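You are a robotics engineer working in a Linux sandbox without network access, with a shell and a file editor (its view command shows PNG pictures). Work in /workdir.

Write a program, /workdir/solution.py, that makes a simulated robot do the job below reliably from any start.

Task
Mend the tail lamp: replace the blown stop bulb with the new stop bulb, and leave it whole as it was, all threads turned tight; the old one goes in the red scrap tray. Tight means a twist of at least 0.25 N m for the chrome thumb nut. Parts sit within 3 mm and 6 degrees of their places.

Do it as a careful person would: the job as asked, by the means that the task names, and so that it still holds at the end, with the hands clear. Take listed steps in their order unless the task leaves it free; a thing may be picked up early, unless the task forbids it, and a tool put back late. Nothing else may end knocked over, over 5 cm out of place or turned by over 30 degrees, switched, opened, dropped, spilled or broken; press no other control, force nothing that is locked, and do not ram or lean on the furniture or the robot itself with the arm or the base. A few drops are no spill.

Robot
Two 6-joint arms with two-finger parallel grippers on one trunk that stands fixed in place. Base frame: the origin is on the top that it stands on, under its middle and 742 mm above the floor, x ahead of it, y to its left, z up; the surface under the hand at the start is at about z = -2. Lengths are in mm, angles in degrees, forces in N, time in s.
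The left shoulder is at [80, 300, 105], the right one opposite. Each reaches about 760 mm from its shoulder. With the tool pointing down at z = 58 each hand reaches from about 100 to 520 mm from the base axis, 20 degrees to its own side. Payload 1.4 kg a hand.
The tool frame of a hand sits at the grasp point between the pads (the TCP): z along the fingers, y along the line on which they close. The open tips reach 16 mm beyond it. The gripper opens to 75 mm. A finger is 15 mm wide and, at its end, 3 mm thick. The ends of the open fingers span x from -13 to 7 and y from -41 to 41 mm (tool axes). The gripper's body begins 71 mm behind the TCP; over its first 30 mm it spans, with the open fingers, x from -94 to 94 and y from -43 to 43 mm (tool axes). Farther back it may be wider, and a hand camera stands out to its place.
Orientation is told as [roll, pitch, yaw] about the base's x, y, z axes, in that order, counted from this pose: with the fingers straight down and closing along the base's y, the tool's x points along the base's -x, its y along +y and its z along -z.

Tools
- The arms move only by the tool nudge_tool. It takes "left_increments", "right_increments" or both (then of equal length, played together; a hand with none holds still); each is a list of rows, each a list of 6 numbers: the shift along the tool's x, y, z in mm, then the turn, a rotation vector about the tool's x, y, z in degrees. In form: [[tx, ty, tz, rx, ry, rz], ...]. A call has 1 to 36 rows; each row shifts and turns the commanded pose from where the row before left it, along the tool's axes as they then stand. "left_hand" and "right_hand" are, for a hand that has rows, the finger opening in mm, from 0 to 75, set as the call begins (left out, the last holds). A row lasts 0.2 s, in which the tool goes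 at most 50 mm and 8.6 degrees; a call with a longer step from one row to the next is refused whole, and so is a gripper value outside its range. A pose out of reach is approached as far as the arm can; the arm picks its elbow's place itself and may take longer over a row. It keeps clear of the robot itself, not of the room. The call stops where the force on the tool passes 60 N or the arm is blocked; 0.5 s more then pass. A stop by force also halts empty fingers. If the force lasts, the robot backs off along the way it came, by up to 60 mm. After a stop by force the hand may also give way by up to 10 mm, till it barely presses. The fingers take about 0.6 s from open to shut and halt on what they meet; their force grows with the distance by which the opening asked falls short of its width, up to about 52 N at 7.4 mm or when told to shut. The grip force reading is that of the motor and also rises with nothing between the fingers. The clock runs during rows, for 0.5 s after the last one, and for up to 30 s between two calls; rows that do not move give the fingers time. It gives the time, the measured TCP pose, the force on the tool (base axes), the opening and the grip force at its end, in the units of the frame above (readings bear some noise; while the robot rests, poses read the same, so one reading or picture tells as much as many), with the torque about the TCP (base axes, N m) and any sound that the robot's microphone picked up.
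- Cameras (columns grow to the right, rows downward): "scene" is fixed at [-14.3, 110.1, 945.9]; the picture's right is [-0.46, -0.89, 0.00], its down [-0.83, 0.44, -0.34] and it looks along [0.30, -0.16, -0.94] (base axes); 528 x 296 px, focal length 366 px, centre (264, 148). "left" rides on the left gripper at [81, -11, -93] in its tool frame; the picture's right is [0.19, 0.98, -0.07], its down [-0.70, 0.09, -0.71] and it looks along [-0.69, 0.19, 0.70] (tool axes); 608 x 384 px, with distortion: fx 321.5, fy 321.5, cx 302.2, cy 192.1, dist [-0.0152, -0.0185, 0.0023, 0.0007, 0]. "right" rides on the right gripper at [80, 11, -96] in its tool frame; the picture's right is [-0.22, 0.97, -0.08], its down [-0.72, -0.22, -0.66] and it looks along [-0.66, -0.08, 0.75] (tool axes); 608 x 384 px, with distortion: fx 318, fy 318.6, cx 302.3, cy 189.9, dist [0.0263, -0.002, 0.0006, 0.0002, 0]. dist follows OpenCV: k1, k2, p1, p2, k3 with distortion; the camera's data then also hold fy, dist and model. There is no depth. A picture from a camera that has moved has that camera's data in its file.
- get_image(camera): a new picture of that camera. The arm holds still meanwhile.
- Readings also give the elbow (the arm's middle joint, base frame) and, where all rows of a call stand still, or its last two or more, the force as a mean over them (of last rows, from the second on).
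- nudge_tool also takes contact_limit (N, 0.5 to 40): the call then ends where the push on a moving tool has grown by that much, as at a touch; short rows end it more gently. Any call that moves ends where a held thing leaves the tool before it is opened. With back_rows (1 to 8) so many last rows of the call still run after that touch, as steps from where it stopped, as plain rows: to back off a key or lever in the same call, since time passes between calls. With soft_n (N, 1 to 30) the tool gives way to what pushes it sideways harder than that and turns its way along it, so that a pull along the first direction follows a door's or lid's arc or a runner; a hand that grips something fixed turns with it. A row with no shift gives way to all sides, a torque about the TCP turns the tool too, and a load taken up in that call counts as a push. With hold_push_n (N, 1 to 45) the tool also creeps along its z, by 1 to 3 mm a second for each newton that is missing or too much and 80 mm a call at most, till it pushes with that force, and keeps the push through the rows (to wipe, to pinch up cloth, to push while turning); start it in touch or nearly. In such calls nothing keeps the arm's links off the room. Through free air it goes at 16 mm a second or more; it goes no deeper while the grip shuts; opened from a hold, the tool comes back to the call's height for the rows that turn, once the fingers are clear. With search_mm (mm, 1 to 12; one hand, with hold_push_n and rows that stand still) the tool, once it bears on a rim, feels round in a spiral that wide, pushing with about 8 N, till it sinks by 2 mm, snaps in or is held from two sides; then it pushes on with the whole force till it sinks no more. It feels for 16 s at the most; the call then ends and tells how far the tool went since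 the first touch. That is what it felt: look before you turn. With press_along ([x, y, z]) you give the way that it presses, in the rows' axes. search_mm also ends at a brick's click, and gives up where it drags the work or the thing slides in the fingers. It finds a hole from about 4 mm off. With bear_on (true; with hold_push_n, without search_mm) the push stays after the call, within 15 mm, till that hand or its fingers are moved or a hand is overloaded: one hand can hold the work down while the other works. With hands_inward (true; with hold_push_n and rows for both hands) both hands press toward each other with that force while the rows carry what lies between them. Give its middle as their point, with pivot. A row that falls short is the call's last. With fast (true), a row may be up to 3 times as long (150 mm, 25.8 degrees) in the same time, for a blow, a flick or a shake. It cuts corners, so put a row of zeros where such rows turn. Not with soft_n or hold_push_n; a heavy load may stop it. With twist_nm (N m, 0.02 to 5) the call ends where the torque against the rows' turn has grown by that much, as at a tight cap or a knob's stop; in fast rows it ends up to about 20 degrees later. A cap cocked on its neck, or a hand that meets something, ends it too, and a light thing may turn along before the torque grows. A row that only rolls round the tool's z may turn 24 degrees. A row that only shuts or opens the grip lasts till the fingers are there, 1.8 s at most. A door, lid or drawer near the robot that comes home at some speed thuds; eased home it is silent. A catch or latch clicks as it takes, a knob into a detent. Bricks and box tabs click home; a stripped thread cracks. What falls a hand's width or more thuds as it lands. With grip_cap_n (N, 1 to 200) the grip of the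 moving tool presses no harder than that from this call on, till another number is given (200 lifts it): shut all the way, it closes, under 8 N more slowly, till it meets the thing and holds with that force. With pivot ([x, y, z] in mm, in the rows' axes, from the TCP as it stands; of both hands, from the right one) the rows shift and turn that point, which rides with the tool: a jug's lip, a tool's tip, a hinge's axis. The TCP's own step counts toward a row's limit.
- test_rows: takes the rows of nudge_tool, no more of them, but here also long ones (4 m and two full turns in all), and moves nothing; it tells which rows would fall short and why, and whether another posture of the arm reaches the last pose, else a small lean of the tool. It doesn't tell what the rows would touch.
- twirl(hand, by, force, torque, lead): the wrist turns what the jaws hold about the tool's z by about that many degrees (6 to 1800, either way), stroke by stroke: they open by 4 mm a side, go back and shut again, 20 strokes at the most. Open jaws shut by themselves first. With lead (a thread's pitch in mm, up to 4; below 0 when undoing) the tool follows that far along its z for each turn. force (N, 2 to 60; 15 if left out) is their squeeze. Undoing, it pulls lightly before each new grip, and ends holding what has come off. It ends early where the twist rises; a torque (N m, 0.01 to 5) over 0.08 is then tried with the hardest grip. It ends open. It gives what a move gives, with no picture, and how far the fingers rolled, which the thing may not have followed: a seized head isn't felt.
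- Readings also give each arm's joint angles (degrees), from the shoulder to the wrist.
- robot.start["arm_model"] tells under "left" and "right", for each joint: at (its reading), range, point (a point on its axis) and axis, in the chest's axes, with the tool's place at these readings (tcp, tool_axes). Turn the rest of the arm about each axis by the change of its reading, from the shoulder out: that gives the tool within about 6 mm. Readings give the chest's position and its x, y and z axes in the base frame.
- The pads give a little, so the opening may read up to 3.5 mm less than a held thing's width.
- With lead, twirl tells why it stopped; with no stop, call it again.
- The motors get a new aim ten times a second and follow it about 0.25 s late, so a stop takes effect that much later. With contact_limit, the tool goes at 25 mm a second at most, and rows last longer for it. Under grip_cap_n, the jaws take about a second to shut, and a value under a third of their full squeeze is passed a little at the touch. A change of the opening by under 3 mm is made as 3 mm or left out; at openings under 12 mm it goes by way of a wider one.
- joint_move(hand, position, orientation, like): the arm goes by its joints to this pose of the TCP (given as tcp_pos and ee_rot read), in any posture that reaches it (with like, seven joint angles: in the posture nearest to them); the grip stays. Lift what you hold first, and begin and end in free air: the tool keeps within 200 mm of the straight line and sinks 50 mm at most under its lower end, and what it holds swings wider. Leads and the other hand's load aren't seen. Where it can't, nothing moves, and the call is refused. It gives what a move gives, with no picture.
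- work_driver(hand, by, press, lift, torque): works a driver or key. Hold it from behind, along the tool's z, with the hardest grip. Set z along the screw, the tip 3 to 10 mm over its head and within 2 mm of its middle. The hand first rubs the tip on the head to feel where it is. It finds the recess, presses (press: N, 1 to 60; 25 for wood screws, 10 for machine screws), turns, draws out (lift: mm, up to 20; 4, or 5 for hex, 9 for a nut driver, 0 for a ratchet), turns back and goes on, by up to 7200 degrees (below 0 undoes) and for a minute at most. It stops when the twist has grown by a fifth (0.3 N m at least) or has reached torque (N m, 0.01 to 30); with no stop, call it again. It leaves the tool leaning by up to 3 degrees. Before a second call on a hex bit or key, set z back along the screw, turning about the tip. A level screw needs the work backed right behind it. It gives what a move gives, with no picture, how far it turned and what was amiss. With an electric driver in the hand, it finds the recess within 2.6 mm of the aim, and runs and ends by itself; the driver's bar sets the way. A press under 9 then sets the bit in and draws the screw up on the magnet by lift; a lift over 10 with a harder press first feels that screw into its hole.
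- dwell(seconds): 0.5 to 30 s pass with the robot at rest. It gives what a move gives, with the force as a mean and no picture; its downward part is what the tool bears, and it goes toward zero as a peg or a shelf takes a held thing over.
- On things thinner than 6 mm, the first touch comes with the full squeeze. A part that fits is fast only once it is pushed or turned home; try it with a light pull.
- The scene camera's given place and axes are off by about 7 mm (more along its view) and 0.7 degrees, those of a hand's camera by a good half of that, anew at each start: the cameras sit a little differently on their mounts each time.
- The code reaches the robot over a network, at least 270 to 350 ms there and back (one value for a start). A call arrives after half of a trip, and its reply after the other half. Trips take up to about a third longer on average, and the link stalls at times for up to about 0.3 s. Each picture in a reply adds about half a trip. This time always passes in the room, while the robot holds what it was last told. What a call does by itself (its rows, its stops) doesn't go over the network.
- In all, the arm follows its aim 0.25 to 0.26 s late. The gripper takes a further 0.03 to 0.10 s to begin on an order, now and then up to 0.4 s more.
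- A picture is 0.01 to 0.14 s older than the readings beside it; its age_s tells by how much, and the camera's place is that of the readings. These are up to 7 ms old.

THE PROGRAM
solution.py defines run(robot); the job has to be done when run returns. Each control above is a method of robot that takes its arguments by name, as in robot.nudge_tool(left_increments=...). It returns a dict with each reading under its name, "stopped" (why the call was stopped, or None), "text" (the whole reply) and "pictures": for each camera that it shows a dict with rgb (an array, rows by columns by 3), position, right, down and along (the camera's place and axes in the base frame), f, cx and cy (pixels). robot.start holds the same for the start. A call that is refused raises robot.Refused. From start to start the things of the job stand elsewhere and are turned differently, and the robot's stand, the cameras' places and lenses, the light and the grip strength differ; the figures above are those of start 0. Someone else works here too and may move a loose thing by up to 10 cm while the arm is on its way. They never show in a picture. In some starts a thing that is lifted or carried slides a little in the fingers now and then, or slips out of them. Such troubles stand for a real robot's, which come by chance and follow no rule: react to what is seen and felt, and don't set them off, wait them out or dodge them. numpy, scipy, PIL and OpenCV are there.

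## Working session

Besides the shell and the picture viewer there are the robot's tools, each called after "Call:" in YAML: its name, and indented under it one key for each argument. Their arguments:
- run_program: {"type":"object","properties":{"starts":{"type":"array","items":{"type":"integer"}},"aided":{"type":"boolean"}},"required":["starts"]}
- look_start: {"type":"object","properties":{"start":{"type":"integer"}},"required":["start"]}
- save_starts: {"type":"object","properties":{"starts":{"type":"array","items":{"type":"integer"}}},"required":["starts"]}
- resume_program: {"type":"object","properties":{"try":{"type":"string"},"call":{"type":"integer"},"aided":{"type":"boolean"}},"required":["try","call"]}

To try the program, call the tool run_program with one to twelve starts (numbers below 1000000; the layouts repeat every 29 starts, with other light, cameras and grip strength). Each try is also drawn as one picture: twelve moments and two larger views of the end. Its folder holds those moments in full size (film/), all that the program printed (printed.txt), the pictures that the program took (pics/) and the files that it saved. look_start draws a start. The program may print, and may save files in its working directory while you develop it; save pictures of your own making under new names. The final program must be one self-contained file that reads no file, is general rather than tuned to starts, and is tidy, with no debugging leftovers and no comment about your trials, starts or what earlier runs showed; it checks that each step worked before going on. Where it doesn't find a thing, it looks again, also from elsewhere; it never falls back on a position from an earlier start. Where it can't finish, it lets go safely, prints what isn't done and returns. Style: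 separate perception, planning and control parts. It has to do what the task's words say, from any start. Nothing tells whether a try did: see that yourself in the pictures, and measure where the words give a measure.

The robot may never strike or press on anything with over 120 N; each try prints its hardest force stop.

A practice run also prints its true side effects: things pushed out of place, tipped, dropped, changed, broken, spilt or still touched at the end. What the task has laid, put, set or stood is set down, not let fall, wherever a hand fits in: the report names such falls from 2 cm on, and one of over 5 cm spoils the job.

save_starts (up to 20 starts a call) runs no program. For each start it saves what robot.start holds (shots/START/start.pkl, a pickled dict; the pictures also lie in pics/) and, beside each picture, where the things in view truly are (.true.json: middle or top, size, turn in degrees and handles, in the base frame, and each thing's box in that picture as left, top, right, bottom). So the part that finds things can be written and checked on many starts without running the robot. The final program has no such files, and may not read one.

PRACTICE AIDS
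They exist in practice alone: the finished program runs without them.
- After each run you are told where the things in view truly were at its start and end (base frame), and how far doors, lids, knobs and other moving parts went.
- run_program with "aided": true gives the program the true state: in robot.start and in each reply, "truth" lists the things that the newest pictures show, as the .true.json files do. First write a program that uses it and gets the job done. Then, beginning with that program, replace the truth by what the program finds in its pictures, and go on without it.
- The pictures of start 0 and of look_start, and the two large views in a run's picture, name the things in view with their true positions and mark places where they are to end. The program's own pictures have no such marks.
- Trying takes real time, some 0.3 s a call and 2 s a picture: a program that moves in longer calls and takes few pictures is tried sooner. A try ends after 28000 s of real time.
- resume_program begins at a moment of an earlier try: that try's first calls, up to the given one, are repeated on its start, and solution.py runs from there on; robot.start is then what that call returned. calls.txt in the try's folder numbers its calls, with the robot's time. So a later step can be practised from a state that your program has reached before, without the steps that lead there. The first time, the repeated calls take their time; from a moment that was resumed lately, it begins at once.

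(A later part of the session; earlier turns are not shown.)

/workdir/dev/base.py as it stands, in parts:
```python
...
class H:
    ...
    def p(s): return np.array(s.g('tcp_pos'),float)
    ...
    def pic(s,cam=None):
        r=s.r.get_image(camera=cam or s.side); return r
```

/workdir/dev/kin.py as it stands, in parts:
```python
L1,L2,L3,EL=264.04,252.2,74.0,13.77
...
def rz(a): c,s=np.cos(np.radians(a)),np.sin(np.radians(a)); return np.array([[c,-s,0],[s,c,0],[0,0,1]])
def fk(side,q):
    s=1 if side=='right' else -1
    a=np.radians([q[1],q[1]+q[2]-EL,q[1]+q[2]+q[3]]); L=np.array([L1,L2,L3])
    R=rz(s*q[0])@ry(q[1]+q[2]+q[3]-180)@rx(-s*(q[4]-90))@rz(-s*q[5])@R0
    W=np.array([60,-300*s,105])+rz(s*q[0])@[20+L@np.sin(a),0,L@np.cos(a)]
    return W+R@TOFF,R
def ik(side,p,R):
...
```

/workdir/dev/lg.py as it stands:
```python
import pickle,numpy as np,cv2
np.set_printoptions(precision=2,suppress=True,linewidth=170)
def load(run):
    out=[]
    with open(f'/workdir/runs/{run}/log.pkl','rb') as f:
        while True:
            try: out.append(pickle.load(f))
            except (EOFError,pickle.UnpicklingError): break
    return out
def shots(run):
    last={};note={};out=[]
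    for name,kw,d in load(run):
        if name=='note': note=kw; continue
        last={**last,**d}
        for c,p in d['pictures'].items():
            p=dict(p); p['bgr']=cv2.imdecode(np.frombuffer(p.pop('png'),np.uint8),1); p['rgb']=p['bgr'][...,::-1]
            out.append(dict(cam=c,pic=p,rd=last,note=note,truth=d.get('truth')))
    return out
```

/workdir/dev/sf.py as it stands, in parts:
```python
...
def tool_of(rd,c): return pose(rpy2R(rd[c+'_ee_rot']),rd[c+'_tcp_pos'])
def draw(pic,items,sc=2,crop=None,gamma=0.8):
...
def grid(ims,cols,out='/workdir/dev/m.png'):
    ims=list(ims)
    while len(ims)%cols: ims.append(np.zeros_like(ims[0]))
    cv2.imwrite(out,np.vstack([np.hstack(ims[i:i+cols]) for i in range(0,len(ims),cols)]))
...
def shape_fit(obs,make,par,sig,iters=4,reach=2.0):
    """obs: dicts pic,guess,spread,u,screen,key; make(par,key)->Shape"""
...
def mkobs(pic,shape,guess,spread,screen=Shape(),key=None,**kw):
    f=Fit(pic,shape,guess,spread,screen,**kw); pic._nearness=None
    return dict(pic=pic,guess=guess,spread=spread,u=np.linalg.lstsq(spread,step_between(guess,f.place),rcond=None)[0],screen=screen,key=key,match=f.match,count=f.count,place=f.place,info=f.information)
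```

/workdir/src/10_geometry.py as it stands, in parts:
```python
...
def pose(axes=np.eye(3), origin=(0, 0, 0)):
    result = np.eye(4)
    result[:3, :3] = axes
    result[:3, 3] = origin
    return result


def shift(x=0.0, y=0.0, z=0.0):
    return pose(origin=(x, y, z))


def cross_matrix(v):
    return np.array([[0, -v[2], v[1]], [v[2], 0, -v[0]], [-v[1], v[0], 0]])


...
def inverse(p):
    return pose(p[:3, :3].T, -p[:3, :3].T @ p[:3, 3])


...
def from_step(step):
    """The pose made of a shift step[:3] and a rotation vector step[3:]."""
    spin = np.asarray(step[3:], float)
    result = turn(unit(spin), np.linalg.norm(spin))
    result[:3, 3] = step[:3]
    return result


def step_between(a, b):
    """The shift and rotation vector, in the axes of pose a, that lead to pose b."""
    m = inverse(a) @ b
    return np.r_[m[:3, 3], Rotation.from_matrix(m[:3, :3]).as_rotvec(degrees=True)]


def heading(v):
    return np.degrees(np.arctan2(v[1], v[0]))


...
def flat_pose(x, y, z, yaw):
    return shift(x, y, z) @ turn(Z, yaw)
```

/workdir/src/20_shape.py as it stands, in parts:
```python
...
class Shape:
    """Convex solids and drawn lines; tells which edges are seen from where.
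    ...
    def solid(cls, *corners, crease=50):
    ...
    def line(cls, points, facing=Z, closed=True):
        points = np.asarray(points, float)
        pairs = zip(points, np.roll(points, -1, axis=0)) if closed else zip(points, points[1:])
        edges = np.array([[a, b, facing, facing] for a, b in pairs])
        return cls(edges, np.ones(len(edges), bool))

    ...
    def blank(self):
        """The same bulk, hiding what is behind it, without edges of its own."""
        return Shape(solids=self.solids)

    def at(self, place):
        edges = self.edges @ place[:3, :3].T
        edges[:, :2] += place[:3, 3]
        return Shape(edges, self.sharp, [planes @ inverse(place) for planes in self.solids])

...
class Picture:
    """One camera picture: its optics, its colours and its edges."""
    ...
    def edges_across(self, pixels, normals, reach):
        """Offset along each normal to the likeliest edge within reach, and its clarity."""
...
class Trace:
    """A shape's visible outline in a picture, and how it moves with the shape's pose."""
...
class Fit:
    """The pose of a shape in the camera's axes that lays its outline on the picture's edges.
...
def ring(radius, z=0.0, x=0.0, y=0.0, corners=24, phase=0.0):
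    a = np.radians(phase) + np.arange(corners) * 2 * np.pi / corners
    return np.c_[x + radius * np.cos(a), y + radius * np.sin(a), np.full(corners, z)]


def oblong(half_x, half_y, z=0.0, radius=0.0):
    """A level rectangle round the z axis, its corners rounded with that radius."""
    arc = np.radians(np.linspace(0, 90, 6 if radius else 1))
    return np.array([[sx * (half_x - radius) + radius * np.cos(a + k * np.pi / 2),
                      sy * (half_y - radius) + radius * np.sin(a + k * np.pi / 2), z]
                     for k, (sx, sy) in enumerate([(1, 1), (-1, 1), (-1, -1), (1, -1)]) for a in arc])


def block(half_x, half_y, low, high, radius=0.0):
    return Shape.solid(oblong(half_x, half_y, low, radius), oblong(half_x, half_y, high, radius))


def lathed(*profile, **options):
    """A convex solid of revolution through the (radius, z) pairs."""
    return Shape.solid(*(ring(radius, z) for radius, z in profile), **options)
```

```bash
cd /workdir; cat > src/30_parts.py <<'EOF'
FINGER_OUTLINE = np.array([[7.21, 16.33, -35], [7.09, 7.21, -12.97], [6.97, 2.41, 13.84], [6.97, -0.32, 13.84],
                           [-3.77, -0.32, 13.93], [-16.63, -0.26, 0], [-34.83, 1.0, -20], [-50.22, 2.05, -37]])


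def finger_outline(opening):
    """The edges of both fingers that a hand camera sees, in the tool's axes."""
    one = FINGER_OUTLINE + [0, opening / 2, 0]
    return Shape.line(one, X, closed=False) + Shape.line(one * [1, -1, 1], X, closed=False)


def hand_bulk(opening, pad=0.9):
    """The fingers and the gripper's body as a screen, in the tool's axes."""
    def section(z, back, thick):
        return [[x, y + opening / 2, z] for x in (back - pad, 7.2 + pad) for y in (-0.3 - pad, thick + pad)]
    sections = [section(14 + pad, -4, 2.4), section(-13, -29, 7.2), section(-56, -76, 26), section(-72, -94, 26)]
    bulk = Shape.solid(oblong(56, 70, -62) - 38 * X, oblong(56, 70, -75) - 38 * X)
    for side in (1, -1):
        for a, b in zip(sections, sections[1:]):
            bulk += Shape.solid(np.array(a + b) * [1, side, 1])
    return bulk.blank()


EOF
cd dev; cat >> sf.py <<'EOF'
exec(open('/workdir/src/30_parts.py').read())
def mount_of(rd,c,pic):
    g=inverse(pic.stated)@tool_of(rd,c); cam=inverse(g); S=np.eye(6); S[:3,3:]=cross_matrix(cam[:3,3])*np.pi/180; S[:3,:3]=cam[:3,:3]
    return inverse(Fit(pic,finger_outline(rd[c+'_gripper_width']),g,S@np.diag([2.4,2.4,5,.25,.25,.25])).place)
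def prep(run,mrun=None):
    S=[s for s in shots(run) if s['cam']!='scene']; M={}
    for s in ([s for s in shots(mrun) if s['cam']!='scene'] if mrun else S)[:2]: M[s['cam']]=mount_of(s['rd'],s['cam'],Picture(s['pic']))
    for s in S:
        c=s['cam']; s['M']=M[c]; s['tool']=tool_of(s['rd'],c); s['screen']=hand_bulk(s['rd'][c+'_gripper_width']).at(inverse(M[c]))
        s['T']={}
        for t in s['truth'] or []: s['T'].setdefault(t['name'],[]).append(t)
    return S
def lamp_truth(start):
    T={}
    for t in json.load(open(f'/workdir/shots/{start}/pics/000_scene.true.json'))['things']: T.setdefault(t['name'],[]).append(t)
    s=T['chrome lamp surround'][0]; n=[np.array(t['centre']) for t in T['chrome thumb nut']]
    return flat_pose(*s['centre'][:2],T['red scrap tray'][0]['foot_top_z'][0],heading(n[1]-n[0]) if len(n)>1 else s['yaw']),s['size'][0]/260
EOF
cat > l1.py <<'EOF'
from sf import *
par=dict(sx=130,sy=28.7,sr=22,s1=61.7,s0=55,wx=77,wy=22,lc=39.6,lx=36,ly=21,lr=6,lx2=35,ly2=20,lz2=83,lx3=31,ly3=16,lz3=87,nr=12.2,nrt=12,nh=15,hr=3.4,fx=95,fhx=20,fhy=62,fz=3,by=45,br=5,bz=6,px=12,py=20,bx0=130,by0=28.7,bz0=40,bz1=49.7)
def make(p,key=None):
    s=block(p['sx'],p['sy'],p['s0'],p['s1'],p['sr'])+Shape.line(oblong(p['wx'],p['wy'],p['s1']))
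    s=s+block(p['bx0'],p['by0'],p['bz0'],p['bz1'],p['sr'])
    for i,sg in enumerate((-1,1)):
        s=s+Shape.solid(oblong(p['lx'],p['ly'],56,p['lr']),oblong(p['lx2'],p['ly2'],p['lz2'],p['lr']),oblong(p['lx3'],p['ly3'],p['lz3'],p['lr']-2)).at(shift(sg*p['lc']))
        z=p['s1']+(key[i] if key else 0.7)
        s=s+(lathed((p['nr'],z),(p['nrt'],z+p['nh']))+Shape.line(ring(p['hr'],z+p['nh']))).at(shift(sg*115))
        s=s+(block(p['fhx'],p['fhy'],0,p['fz'])+block(p['px'],p['py'],p['fz'],41)).at(shift(sg*p['fx']))
        for sy in (1,-1): s=s+Shape.line(ring(p['br'],p['bz'],sg*p['fx'],sy*p['by']))
    return s
if __name__=='__main__':
    S=prep('005_start0'); L,k=lamp_truth(0); ims=[]
    for i in [3,9,33,36]:
        s=S[i]; g=inverse(s['tool']@s['M'])@L; g[:3,3]/=k; pic=Picture(s['pic'])
        t0=time.time(); f=Fit(pic,make(par),g,np.diag([8,8,8,1.5,1.5,1.5]),s['screen']); print(time.time()-t0,f.match,step_between(g,f.place))
        ims.append(draw(pic,[(make(par),f.place,s['screen'])],2,(860,440)))
    grid(ims,2)
EOF
python3 l1.py
```

```text
0.9727494716644287 0.3269132183575524 [ 4.09  3.62  5.59  4.56 -2.88  0.24]
0.7536933422088623 0.3548020748760249 [ 2.85 -7.13  2.98 -0.87 -1.29  0.41]
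0.731147289276123 0.3939053713651186 [-22.7    0.95  -4.12  -3.15   3.58   1.72]
0.7743387222290039 0.38675345955641355 [-15.16   5.21   0.49   1.51  -1.05  -0.87]
```

View /workdir/dev/m.png

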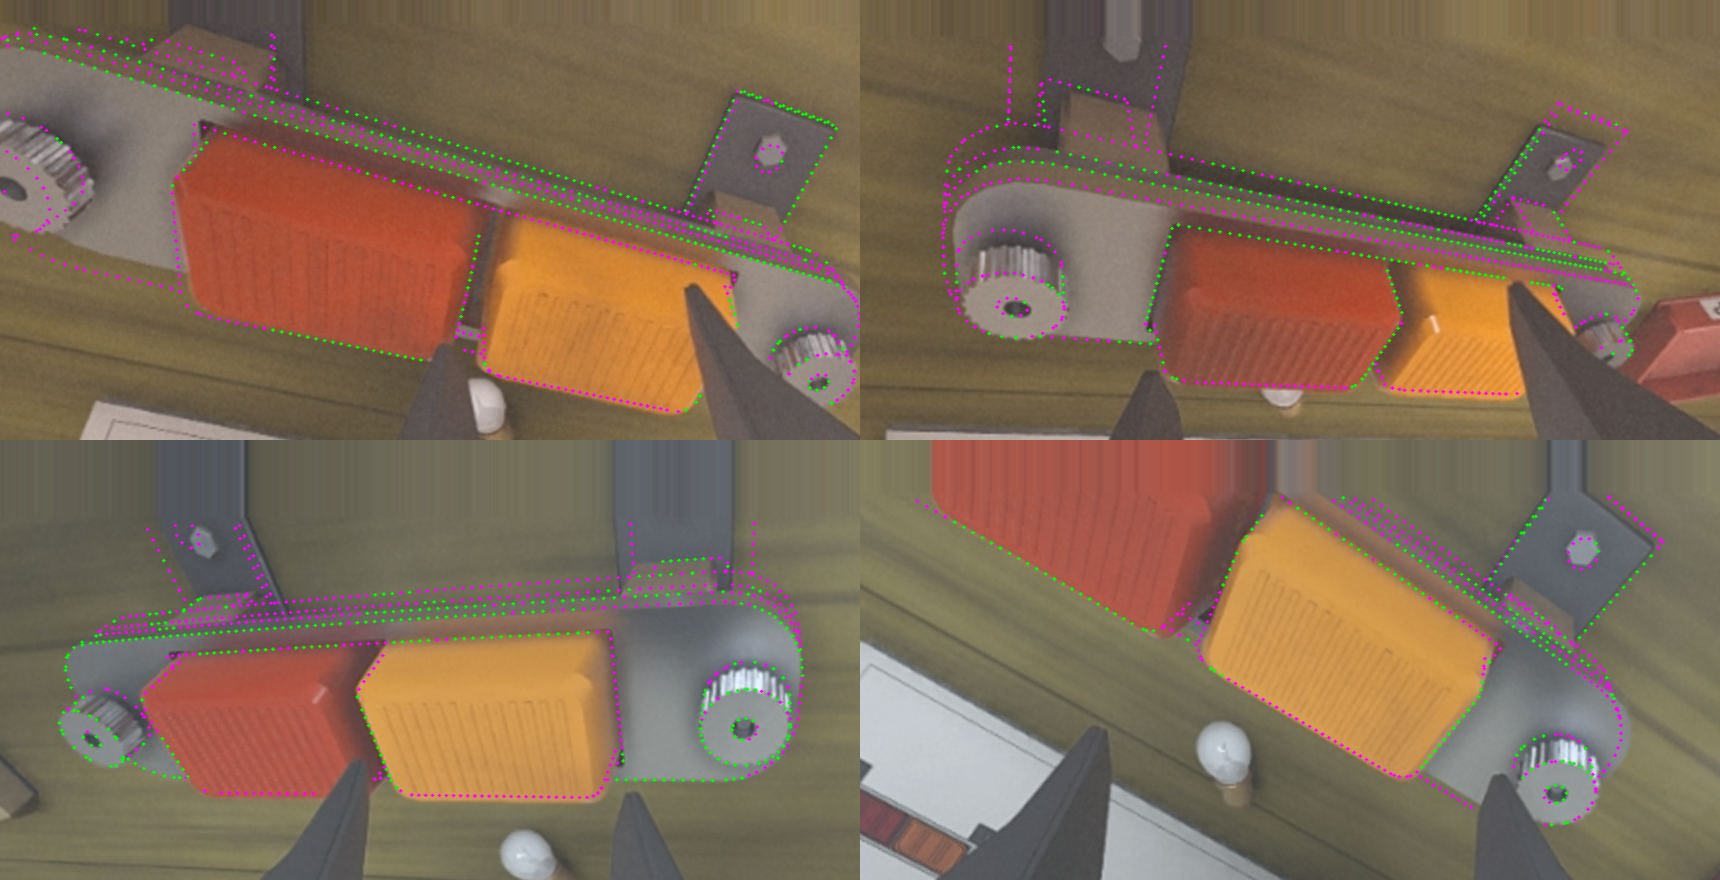

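```bash
cd /workdir/dev; cat >> sf.py <<'EOF'
def scan(obs,make,par,names,rng=6,step=0.75):
    par=dict(par)
    for n in names:
        vs=par[n]+np.arange(-rng,rng+.01,step); sc=[]
        for v in vs:
            cache={}; a=b=0
            try:
              for o in obs:
                k=o.get('key')
                if k not in cache: cache[k]=make({**par,n:v},k)
                t=Trace(o['pic'],cache[k],o['place'],o['screen'])
                if len(t.pixels)<3: continue
                off,cl=o['pic'].edges_across(t.pixels,t.normals,2); a+=(cl*np.exp(-(off/1.2)**2)).sum(); b+=len(off)
            except Exception as e: pass
            sc.append(a/(b+1))
        par[n]=float(vs[np.argmax(sc)]); print(n,round(par[n],1),round(max(sc),3),end='; ',flush=True)
    print(); return par
EOF
cat > l2.py <<'EOF'
from l1 import *
def top(p,key):
    s=block(p['sx'],p['sy'],p['s0'],p['s1'],p['sr']).blank()+Shape.line(oblong(p['sx'],p['sy'],p['s1'],p['sr']))+Shape.line(oblong(p['wx'],p['wy'],p['s1']))
    for i,sg in enumerate((-1,1)):
        s=s+Shape.solid(oblong(p['lx'],p['ly'],56,p['lr']),oblong(p['lx2'],p['ly2'],p['lz2'],p['lr']),oblong(p['lx3'],p['ly3'],p['lz3'],p['lr']-2)).at(shift(sg*p['lc']))
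        z=p['s1']+key[i]
        s=s+(lathed((p['nr'],z),(p['nrt'],z+p['nh']))+Shape.line(ring(p['hr'],z+p['nh']))).at(shift(sg*115))
    return s
obs=[]; par.update(lx2=36,ly2=21,lx3=33,ly3=18)
for st,key in [(0,(0,1.4)),(4,(1.6,0)),(9,(1,0))]:
    S=prep(f'005_start{st}'); L,k=lamp_truth(st)
    for s in S[2::3]:
        g=inverse(s['tool']@s['M'])@L; g[:3,3]/=k; pic=Picture(s['pic']); sp=np.eye(6); sp[:3,3:]=cross_matrix([0,0,70])*np.pi/180
        sc=Shape(solids=[pl*[1,1,1,1/k] for pl in s['screen'].solids])
        o=mkobs(pic,top(par,key),g,sp@np.diag([8,8,8,1.5,1.5,1.5]),sc,key); o['st']=st
        if o['count']>150 and o['match']>0.4: obs.append(o)
print(len(obs))
N='sx sy sr wx wy lc lx ly lr lx2 ly2 lz2 lx3 ly3 lz3 nr nrt nh hr'.split()
par=shape_fit(obs,top,par,{n:1 for n in N},7,2.5)
obs=[o for o in obs if o['match']>0.55]; print(len(obs))
def feet(p,key):
    s=top(p,key).blank()+block(130,29,44,50,22).blank()
    for sg in (1,-1):
        s=s+block(14,22,0,45).blank().at(shift(sg*p['fx']))+Shape.line(oblong(p['fhx'],p['fhy'],p['fz'])).at(shift(sg*p['fx']))
        for sy in (1,-1): s=s+Shape.line(ring(p['br'],p['bz'],sg*p['fx'],sy*p['by']))
    return s
par=scan(obs[::2],feet,par,'fx fhx fhy by fx fhx fz fhy bz by'.split(),6,1)
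par=scan(obs[::2],make,par,'px py s0 bz0 by0 bx0'.split(),6,1)
par=shape_fit(obs,make,par,{n:1 for n in par if n!='s1'},6,2.0)
pickle.dump(par,open('lpar.pkl','wb'))
grid([draw(o['pic'],[(make(par,o['key']),o['place'],o['screen'])],2.2,(860,480)) for o in obs[1::8][:4]],2)
EOF
time python3 l2.py
```

```text
60
it 0 match 0.578 step 1.49
it 1 match 0.615 step 0.63
it 2 match 0.631 step 0.4
it 3 match 0.642 step 0.18
it 4 match 0.647 step 0.16
it 5 match 0.655 step 0.13
it 6 match 0.659 step 0.09
{'sx': 129.9, 'sy': 28.81, 'sr': 19.95, 's1': 61.7, 's0': 55.0, 'wx': 77.43, 'wy': 23.28, 'lc': 39.67, 'lx': 37.08, 'ly': 23.33, 'lr': 7.42, 'lx2': 36.11, 'ly2': 21.87, 'lz2': 82.09, 'lx3': 32.93, 'ly3': 19.05, 'lz3': 87.13, 'nr': 12.32, 'nrt': 12.09, 'nh': 14.9, 'hr': 3.03, 'fx': 95.0, 'fhx': 20.0, 'fhy': 62.0, 'fz': 3.0, 'by': 45.0, 'br': 5.0, 'bz': 6.0, 'px': 12.0, 'py': 20.0, 'bx0': 130.0, 'by0': 28.7, 'bz0': 40.0, 'bz1': 49.7}
sd>0.15 {}
58
fx 89.0 0.31; fhx 20.0 0.31; fhy 56.0 0.39; by 41.0 0.458; fx 89.0 0.458; fhx 20.0 0.458; fz 3.0 0.458; fhy 55.0 0.512; bz 8.0 0.542; by 42.0 0.557; 
px 11.0 0.546; py 20.0 0.546; s0 61.0 0.571; bz0 46.0 0.578; by0 26.7 0.599; bx0 129.0 0.602; 
it 0 match 0.607 step 0.69
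it 1 match 0.566 step 0.46
it 2 match 0.575 step 0.59
it 3 match 0.583 step 0.55
it 4 match 0.589 step 0.48
it 5 match 0.593 step 0.43
{'sx': 129.96, 'sy': 28.84, 'sr': 19.94, 's1': 61.7, 's0': 61.75, 'wx': 77.44, 'wy': 23.43, 'lc': 39.65, 'lx': 37.08, 'ly': 22.82, 'lr': 7.09, 'lx2': 36.0, 'ly2': 21.91, 'lz2': 82.4, 'lx3': 32.89, 'ly3': 19.04, 'lz3': 87.16, 'nr': 12.48, 'nrt': 12.1, 'nh': 14.89, 'hr': 3.04, 'fx': 89.3, 'fhx': 19.89, 'fhy': 54.75, 'fz': 3.23, 'by': 41.68, 'br': 4.99, 'bz': 7.53, 'px': 12.8, 'py': 20.89, 'bx0': 129.28, 'by0': 27.95, 'bz0': 48.57, 'bz1': 50.95}
sd>0.15 {}
real	7m58.791s
user	8m14.802s
sys	0m2.452s
```

View /workdir/dev/m.png

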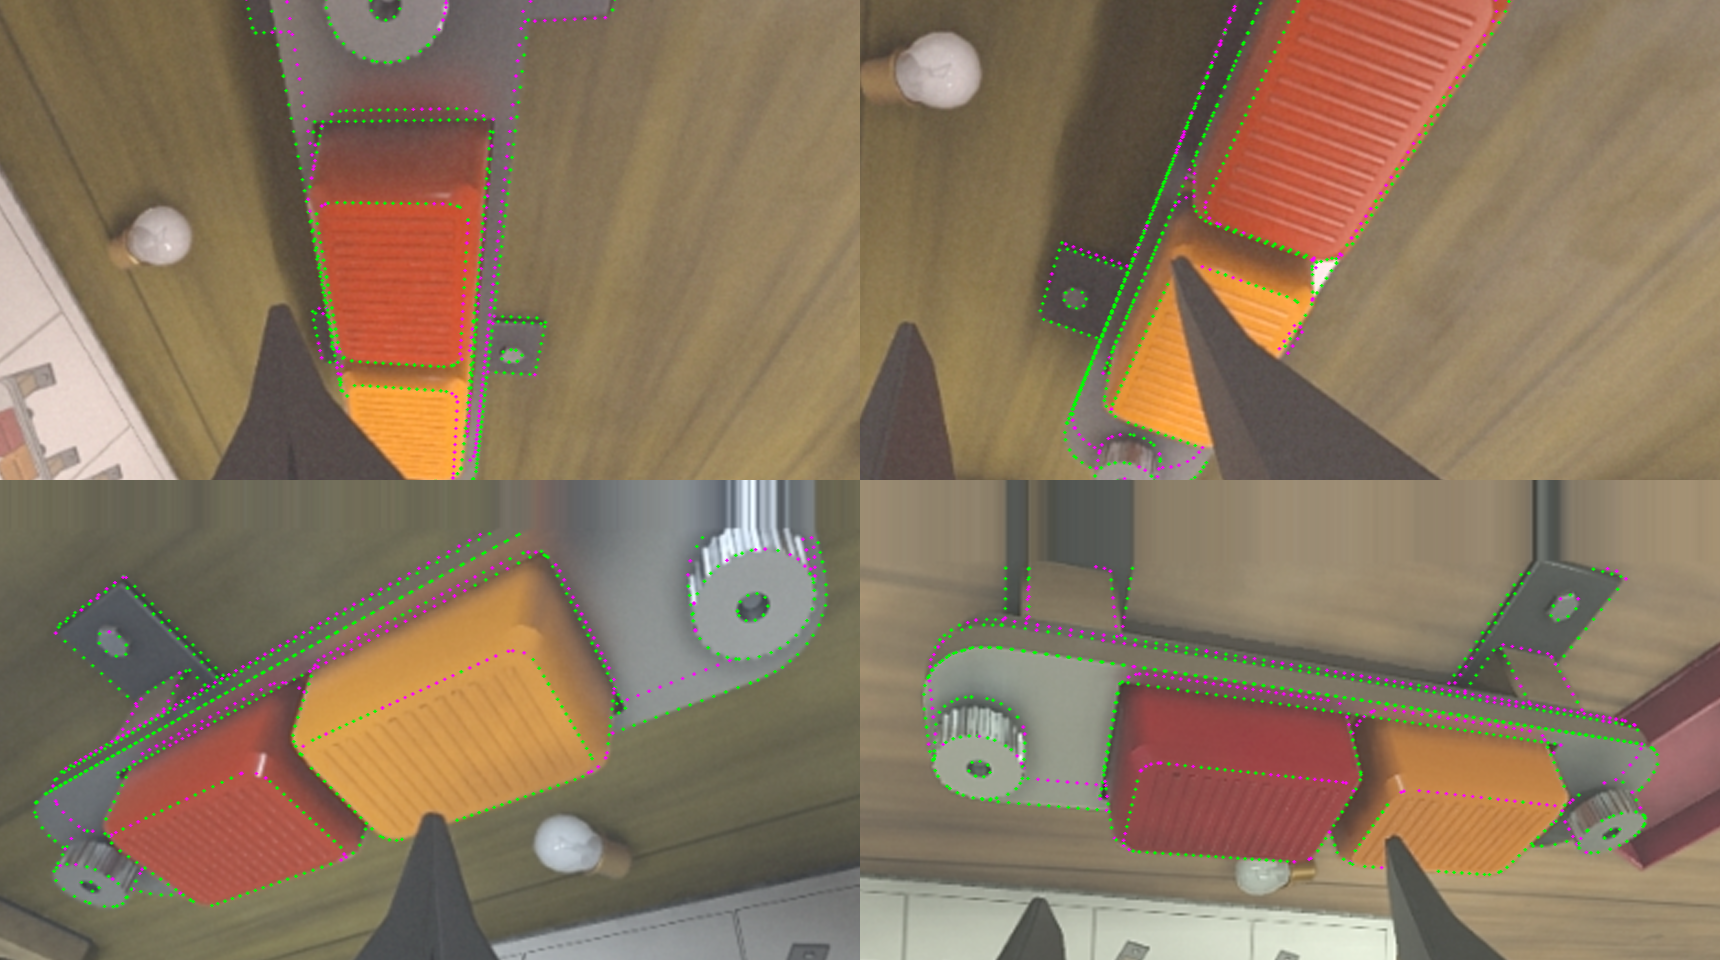

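```bash
cd /workdir/dev; cat > l3.py <<'EOF'
from sf import *
def lamp(key):
    s=block(130,28.85,52.7,61.7,20)+Shape.line(oblong(77.45,23.4,61.7))+block(129,28,42,49.7,20).blank()
    for i,sg in enumerate((-1,1)):
        s+=Shape.solid(oblong(37.08,22.9,56,7.1),oblong(36,21.9,82.4,7.1),oblong(32.9,19,87.15,5.1),crease=70).at(shift(sg*39.65))
        z=61.7+key[i]
        s+=(lathed((12.4,z),(12.1,z+14.9))+Shape.line(ring(3.04,z+14.9))).at(shift(sg*115))
        s+=(Shape.line(oblong(19.9,54.75,3.2))+block(13,21,0,45).blank()).at(shift(sg*89.3))
        for sy in (1,-1): s+=Shape.line(ring(5,7.5,sg*89.3,sy*41.7))
    return s
if __name__=='__main__':
  out=[]
  for st,key in [(0,(0,1.4)),(4,(1.6,0)),(9,(1,0))]:
    S=prep(f'005_start{st}'); L,k=lamp_truth(st); sh=lamp(key)
    for s in S[2:]:
        g=inverse(s['tool']@s['M'])@L; g[:3,3]/=k; pic=Picture(s['pic']); sp=np.eye(6); sp[:3,3:]=cross_matrix([0,0,70])*np.pi/180
        sc=Shape(solids=[pl*[1,1,1,1/k] for pl in s['screen'].solids])
        f=Fit(pic,sh,g,sp@np.diag([8,8,8,1.5,1.5,1.5]),sc)
        out.append(dict(st=st,cam=s['cam'],tool=s['tool'],M=s['M'],place=f.place,info=f.information,match=f.match,count=f.count,note=s['note'],rd=s['rd']))
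    print(np.array([o['match'] for o in out[-60:]]))
  pickle.dump(out,open('l3.pkl','wb'))
EOF
time python3 l3.py
cat > l4.py <<'EOF'
from sf import *
from scipy.optimize import least_squares
O=pickle.load(open('l3.pkl','rb'))
def grav(q):
    a=np.radians([q[1],q[1]+q[2]-EL,q[1]+q[2]+q[3]]); s=np.sin(a)
    t4=1.2*s[2]; t3=t4+6*s[1]; t2=t3+9*s[0]
    return np.array([0,t2,t3,t4,0.7*np.sin(np.radians(q[4]-90)),0])
for st in (0,4,9):
  L,k0=lamp_truth(st); obs=[o for o in O if o['st']==st and o['match']>0.5 and o['count']>150]
  for o in obs: o['q']=ik(o['cam'],o['tool'][:3,3],o['tool'][:3,:3])
  for name,sig in [('off',[2]*6+[1e-6]*6+[1e-6]*6+[1e-6]*6+[1e-6]*6),('off+mount',[2]*6+[1,1,1,.3,.3,.3]+[1e-6]*18),('+sag',[2]*6+[1,1,1,.3,.3,.3]+[.3,.3,.3,1,1,1]+[1e-6]*12),('+gain',[2]*6+[1,1,1,.3,.3,.3]+[.3,.3,.3,1,1,1]+[1]*6+[1e-6]*6),('+base',[2]*6+[1,1,1,.3,.3,.3]+[.3,.3,.3,1,1,1]+[1e-6]*6+[4,4,4,1,1,1])]:
    sig=np.array(sig)
    def err(x):
        k=k0*(1+0.002*x[60]); LL=L@from_step([.3*x[61],.3*x[62],.3*x[63],0,0,.15*x[64]]); E=[]
        for o in obs:
            p=(x[:30] if o['cam']=='right' else x[30:60])*sig; q=o['q']; B=shift(60,-300 if o['cam']=='right' else 300)
            T=B@from_step(p[24:30])@inverse(B)@pose(*fk(o['cam'],q+p[:6]+p[12:18]*grav(q)+p[18:24]*(q-[30,10,90,75,90,0])/100)[::-1])@from_step(p[6:12])
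            pl=o['place'].copy(); pl[:3,3]*=k; Tt=LL@inverse(pl)@inverse(o['M']); e=step_between(T,Tt); Rr=rz(-q[0]*(1 if o['cam']=='right' else -1))@T[:3,:3]; E.append(np.r_[Rr@e[:3],Rr@e[3:]])
        return np.array(E)
    r=least_squares(lambda x:np.r_[(err(x)/[.5,.5,.5,.15,.15,.15]).ravel(),x],np.zeros(65),loss='soft_l1',f_scale=2,max_nfev=12)
    if name=='off': print(st,len(obs),'raw',np.sqrt((err(r.x*0)**2).mean(0)))
    print(st,name,np.sqrt((err(r.x)**2).mean(0)),round(r.cost))
    if name in('+sag',):
        for a in (0,30): print('    ',(r.x[a:a+30]*sig)[:18])
        if st==0: print(np.c_[err(r.x),[o['q']-ik(o['cam'],o['note']['cp'],o['note']['cR']) for o in obs]][:24])
EOF
python3 l4.py
```

```text
[0.62 0.61 0.71 0.7  0.67 0.67 0.68 0.71 0.7  0.72 0.68 0.68 0.67 0.69 0.59 0.67 0.64 0.71 0.63 0.64 0.65 0.62 0.68 0.59 0.66 0.71 0.71 0.69 0.67 0.66 0.76 0.71 0.71
 0.8  0.7  0.69 0.69 0.65 0.67 0.68 0.68 0.8  0.79 0.82 0.63 0.72 0.69 0.75 0.77 0.78 0.76 0.71 0.61 0.73 0.64 0.69 0.69 0.68 0.7  0.73]
[0.6  0.71 0.79 0.71 0.75 0.75 0.75 0.62 0.63 0.78 0.73 0.77 0.78 0.77 0.79 0.8  0.79 0.73 0.72 0.72 0.71 0.76 0.69 0.6  0.78 0.67 0.67 0.67 0.74 0.72 0.7  0.74 0.66
 0.71 0.68 0.69 0.69 0.68 0.52 0.71 0.66 0.68 0.68 0.67 0.69 0.72 0.74 0.68 0.58 0.61 0.6  0.76 0.76 0.76 0.7  0.71 0.72 0.72 0.66 0.73]
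[0.63 0.65 0.7  0.69 0.7  0.7  0.7  0.76 0.68 0.71 0.7  0.75 0.76 0.74 0.69 0.72 0.69 0.7  0.63 0.64 0.64 0.68 0.65 0.73 0.68 0.71 0.7  0.7  0.71 0.63 0.66 0.68 0.68
 0.58 0.63 0.61 0.63 0.61 0.65 0.55 0.7  0.66 0.65 0.66 0.66 0.67 0.55 0.65 0.72 0.7  0.71 0.66 0.6  0.68 0.68 0.73 0.73 0.74 0.72 0.67]
0 60 raw [ 5.9  11.04  3.28  1.04  3.02  1.47]
0 off [0.62 0.84 0.77 0.28 0.26 0.18] 429
0 off+mount [0.59 0.82 0.72 0.28 0.24 0.18] 413
0 +sag [0.77 1.06 0.63 0.28 0.24 0.18] 390
     [ 0.43 -1.27 -1.66 -1.01  1.58  2.71 -0.1   0.22  0.86 -0.03 -0.04  0.04  0.    0.13  0.33  0.42 -0.71 -0.  ]
     [ 2.02 -2.76  0.19 -3.86  0.8  -0.18 -0.92  0.22  1.03  0.05 -0.12 -0.01  0.    0.14  0.2  -0.25  0.57 -0.  ]
[[-0.39  0.32 -0.26 -0.02 -0.03 -0.45 -0.15 -0.14  0.41 -0.11 -0.31  0.35]
 [-0.5  -0.58 -0.01  0.14  0.01  0.01 -0.02  0.89 -0.68  0.31 -0.13 -0.35]
 [-0.38  0.42  0.13  0.18  0.1   0.26  0.37  0.45 -0.3  -0.2   0.46 -0.1 ]
 [-0.    0.93  0.38 -0.2  -0.14  0.3   0.32  0.22 -0.09  0.24  0.54  0.49]
 [ 1.12 -1.06  0.23 -0.04 -0.04 -0.02 -0.25 -0.27  0.28 -0.07  0.22 -0.22]
 [ 1.39 -0.94  0.03  0.    0.13 -0.12 -0.27  0.59 -0.41  0.12 -0.01  0.1 ]
 [ 0.95 -0.18  0.47 -0.03  0.06  0.15 -0.3  -0.42  0.17 -0.05  0.02 -0.54]
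 [ 0.55  0.74 -0.08 -0.09 -0.02  0.21 -0.13  0.2  -0.36 -0.1   0.12  0.17]
 [ 1.03 -1.   -1.05  0.73  0.21 -0.37 -0.22 -0.43  0.43 -0.41 -0.38  0.39]
 [ 1.51 -1.12 -0.63  0.02  0.09 -0.21 -0.11  0.55 -0.5   0.34  0.51  0.51]
 [-0.84 -0.26  0.66 -0.63 -0.17 -0.33 -0.09  0.48 -0.39  0.51 -0.33 -0.05]
 [ 0.8   1.48  0.15 -0.28 -0.01  0.04  0.34 -0.7   0.66 -0.43 -0.16  0.52]
 [ 0.75  0.67  0.24 -0.31  0.04 -0.07 -0.02 -0.01 -0.08  0.26 -0.2   0.39]
 [ 0.95  0.47  0.29 -0.3   0.11 -0.01  0.02  0.64 -0.57  0.18 -0.18 -0.38]
 [-1.41 -1.    1.3   0.03 -0.2  -0.32 -0.23 -0.37  0.29 -0.11 -0.43 -0.59]
 [-1.25 -0.3   0.84  0.28 -0.52  0.28  0.06  0.57 -0.45  0.3   0.4  -0.44]
 [-0.66  0.3  -0.09  0.12  0.32  0.19 -0.56  0.37 -0.32  0.16 -0.58 -0.72]
 [ 0.12 -0.28 -0.03 -0.1   0.2   0.08 -0.24 -0.26  0.85 -0.7   0.28  0.08]
 [-0.25  0.73  0.21 -0.13 -0.54  0.15  0.14 -0.65  0.87 -0.43  0.27 -0.6 ]
 [-0.56  1.08  0.11 -0.05 -0.51  0.14  0.18  0.2   0.16 -0.31  0.32  0.44]
 [-0.61 -0.71 -0.15 -0.07 -0.48 -0.16 -0.29  0.02  0.61 -0.31  0.24 -0.54]
 [-0.99  0.13  1.33  0.37 -0.01  0.01  0.18  0.16 -0.26 -0.02  0.38  0.18]
 [-0.72 -0.69 -0.24 -0.06 -0.02 -0.06 -0.17 -0.78  1.08 -0.08 -0.76 -0.69]
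 [-0.31  0.51 -0.55 -0.21 -0.14 -0.29 -0.14 -0.65  0.96 -0.68  0.35  0.18]]
0 +gain [0.68 0.99 0.61 0.29 0.24 0.15] 360
0 +base [0.51 0.74 0.52 0.27 0.17 0.18] 255
4 60 raw [3.34 8.8  3.32 0.98 2.43 2.49]
4 off [0.7  1.59 2.13 0.27 0.38 0.18] 652
4 off+mount [0.58 1.05 2.04 0.28 0.25 0.18] 509
4 +sag [0.82 1.67 1.87 0.35 0.39 0.57] 858
     [-1.03 -0.2   0.29  0.3  -1.21 -0.04 -0.08  0.05  0.02 -0.02 -0.05 -0.    0.    0.04  0.05  0.14 -0.01  0.  ]
     [ 1.82 -3.52  1.67 -3.72  0.76  5.89 -0.08 -0.33  0.19 -0.03 -0.12 -0.11 -0.    0.1   0.21 -0.21 -0.16 -0.  ]
4 +gain [0.77 1.65 1.71 0.35 0.4  0.59] 848
4 +base [0.63 0.94 0.77 0.21 0.26 0.17] 321
9 60 raw [6.44 3.28 4.13 1.5  1.42 3.24]
9 off [1.06 0.94 1.2  0.26 0.45 0.2 ] 519
9 off+mount [1.05 0.98 1.17 0.26 0.4  0.2 ] 487
9 +sag [0.93 0.99 0.85 0.23 0.36 0.2 ] 403
     [-1.01 -1.25 -1.75  1.3  -0.9   4.09  0.33  0.13  1.48 -0.25  0.04  0.06  0.    0.1   0.35  0.67 -0.57 -0.  ]
     [-0.25 -0.6  -3.12  0.65  0.86  0.59  0.13 -0.47  0.58 -0.01  0.04  0.02 -0.    0.06  0.55  0.5  -1.14  0.  ]
9 +gain [0.84 0.92 0.84 0.23 0.36 0.19] 375
9 +base [0.78 0.86 0.76 0.23 0.35 0.19] 334
real	2m1.953s
user	2m54.127s
sys	0m1.650s
```

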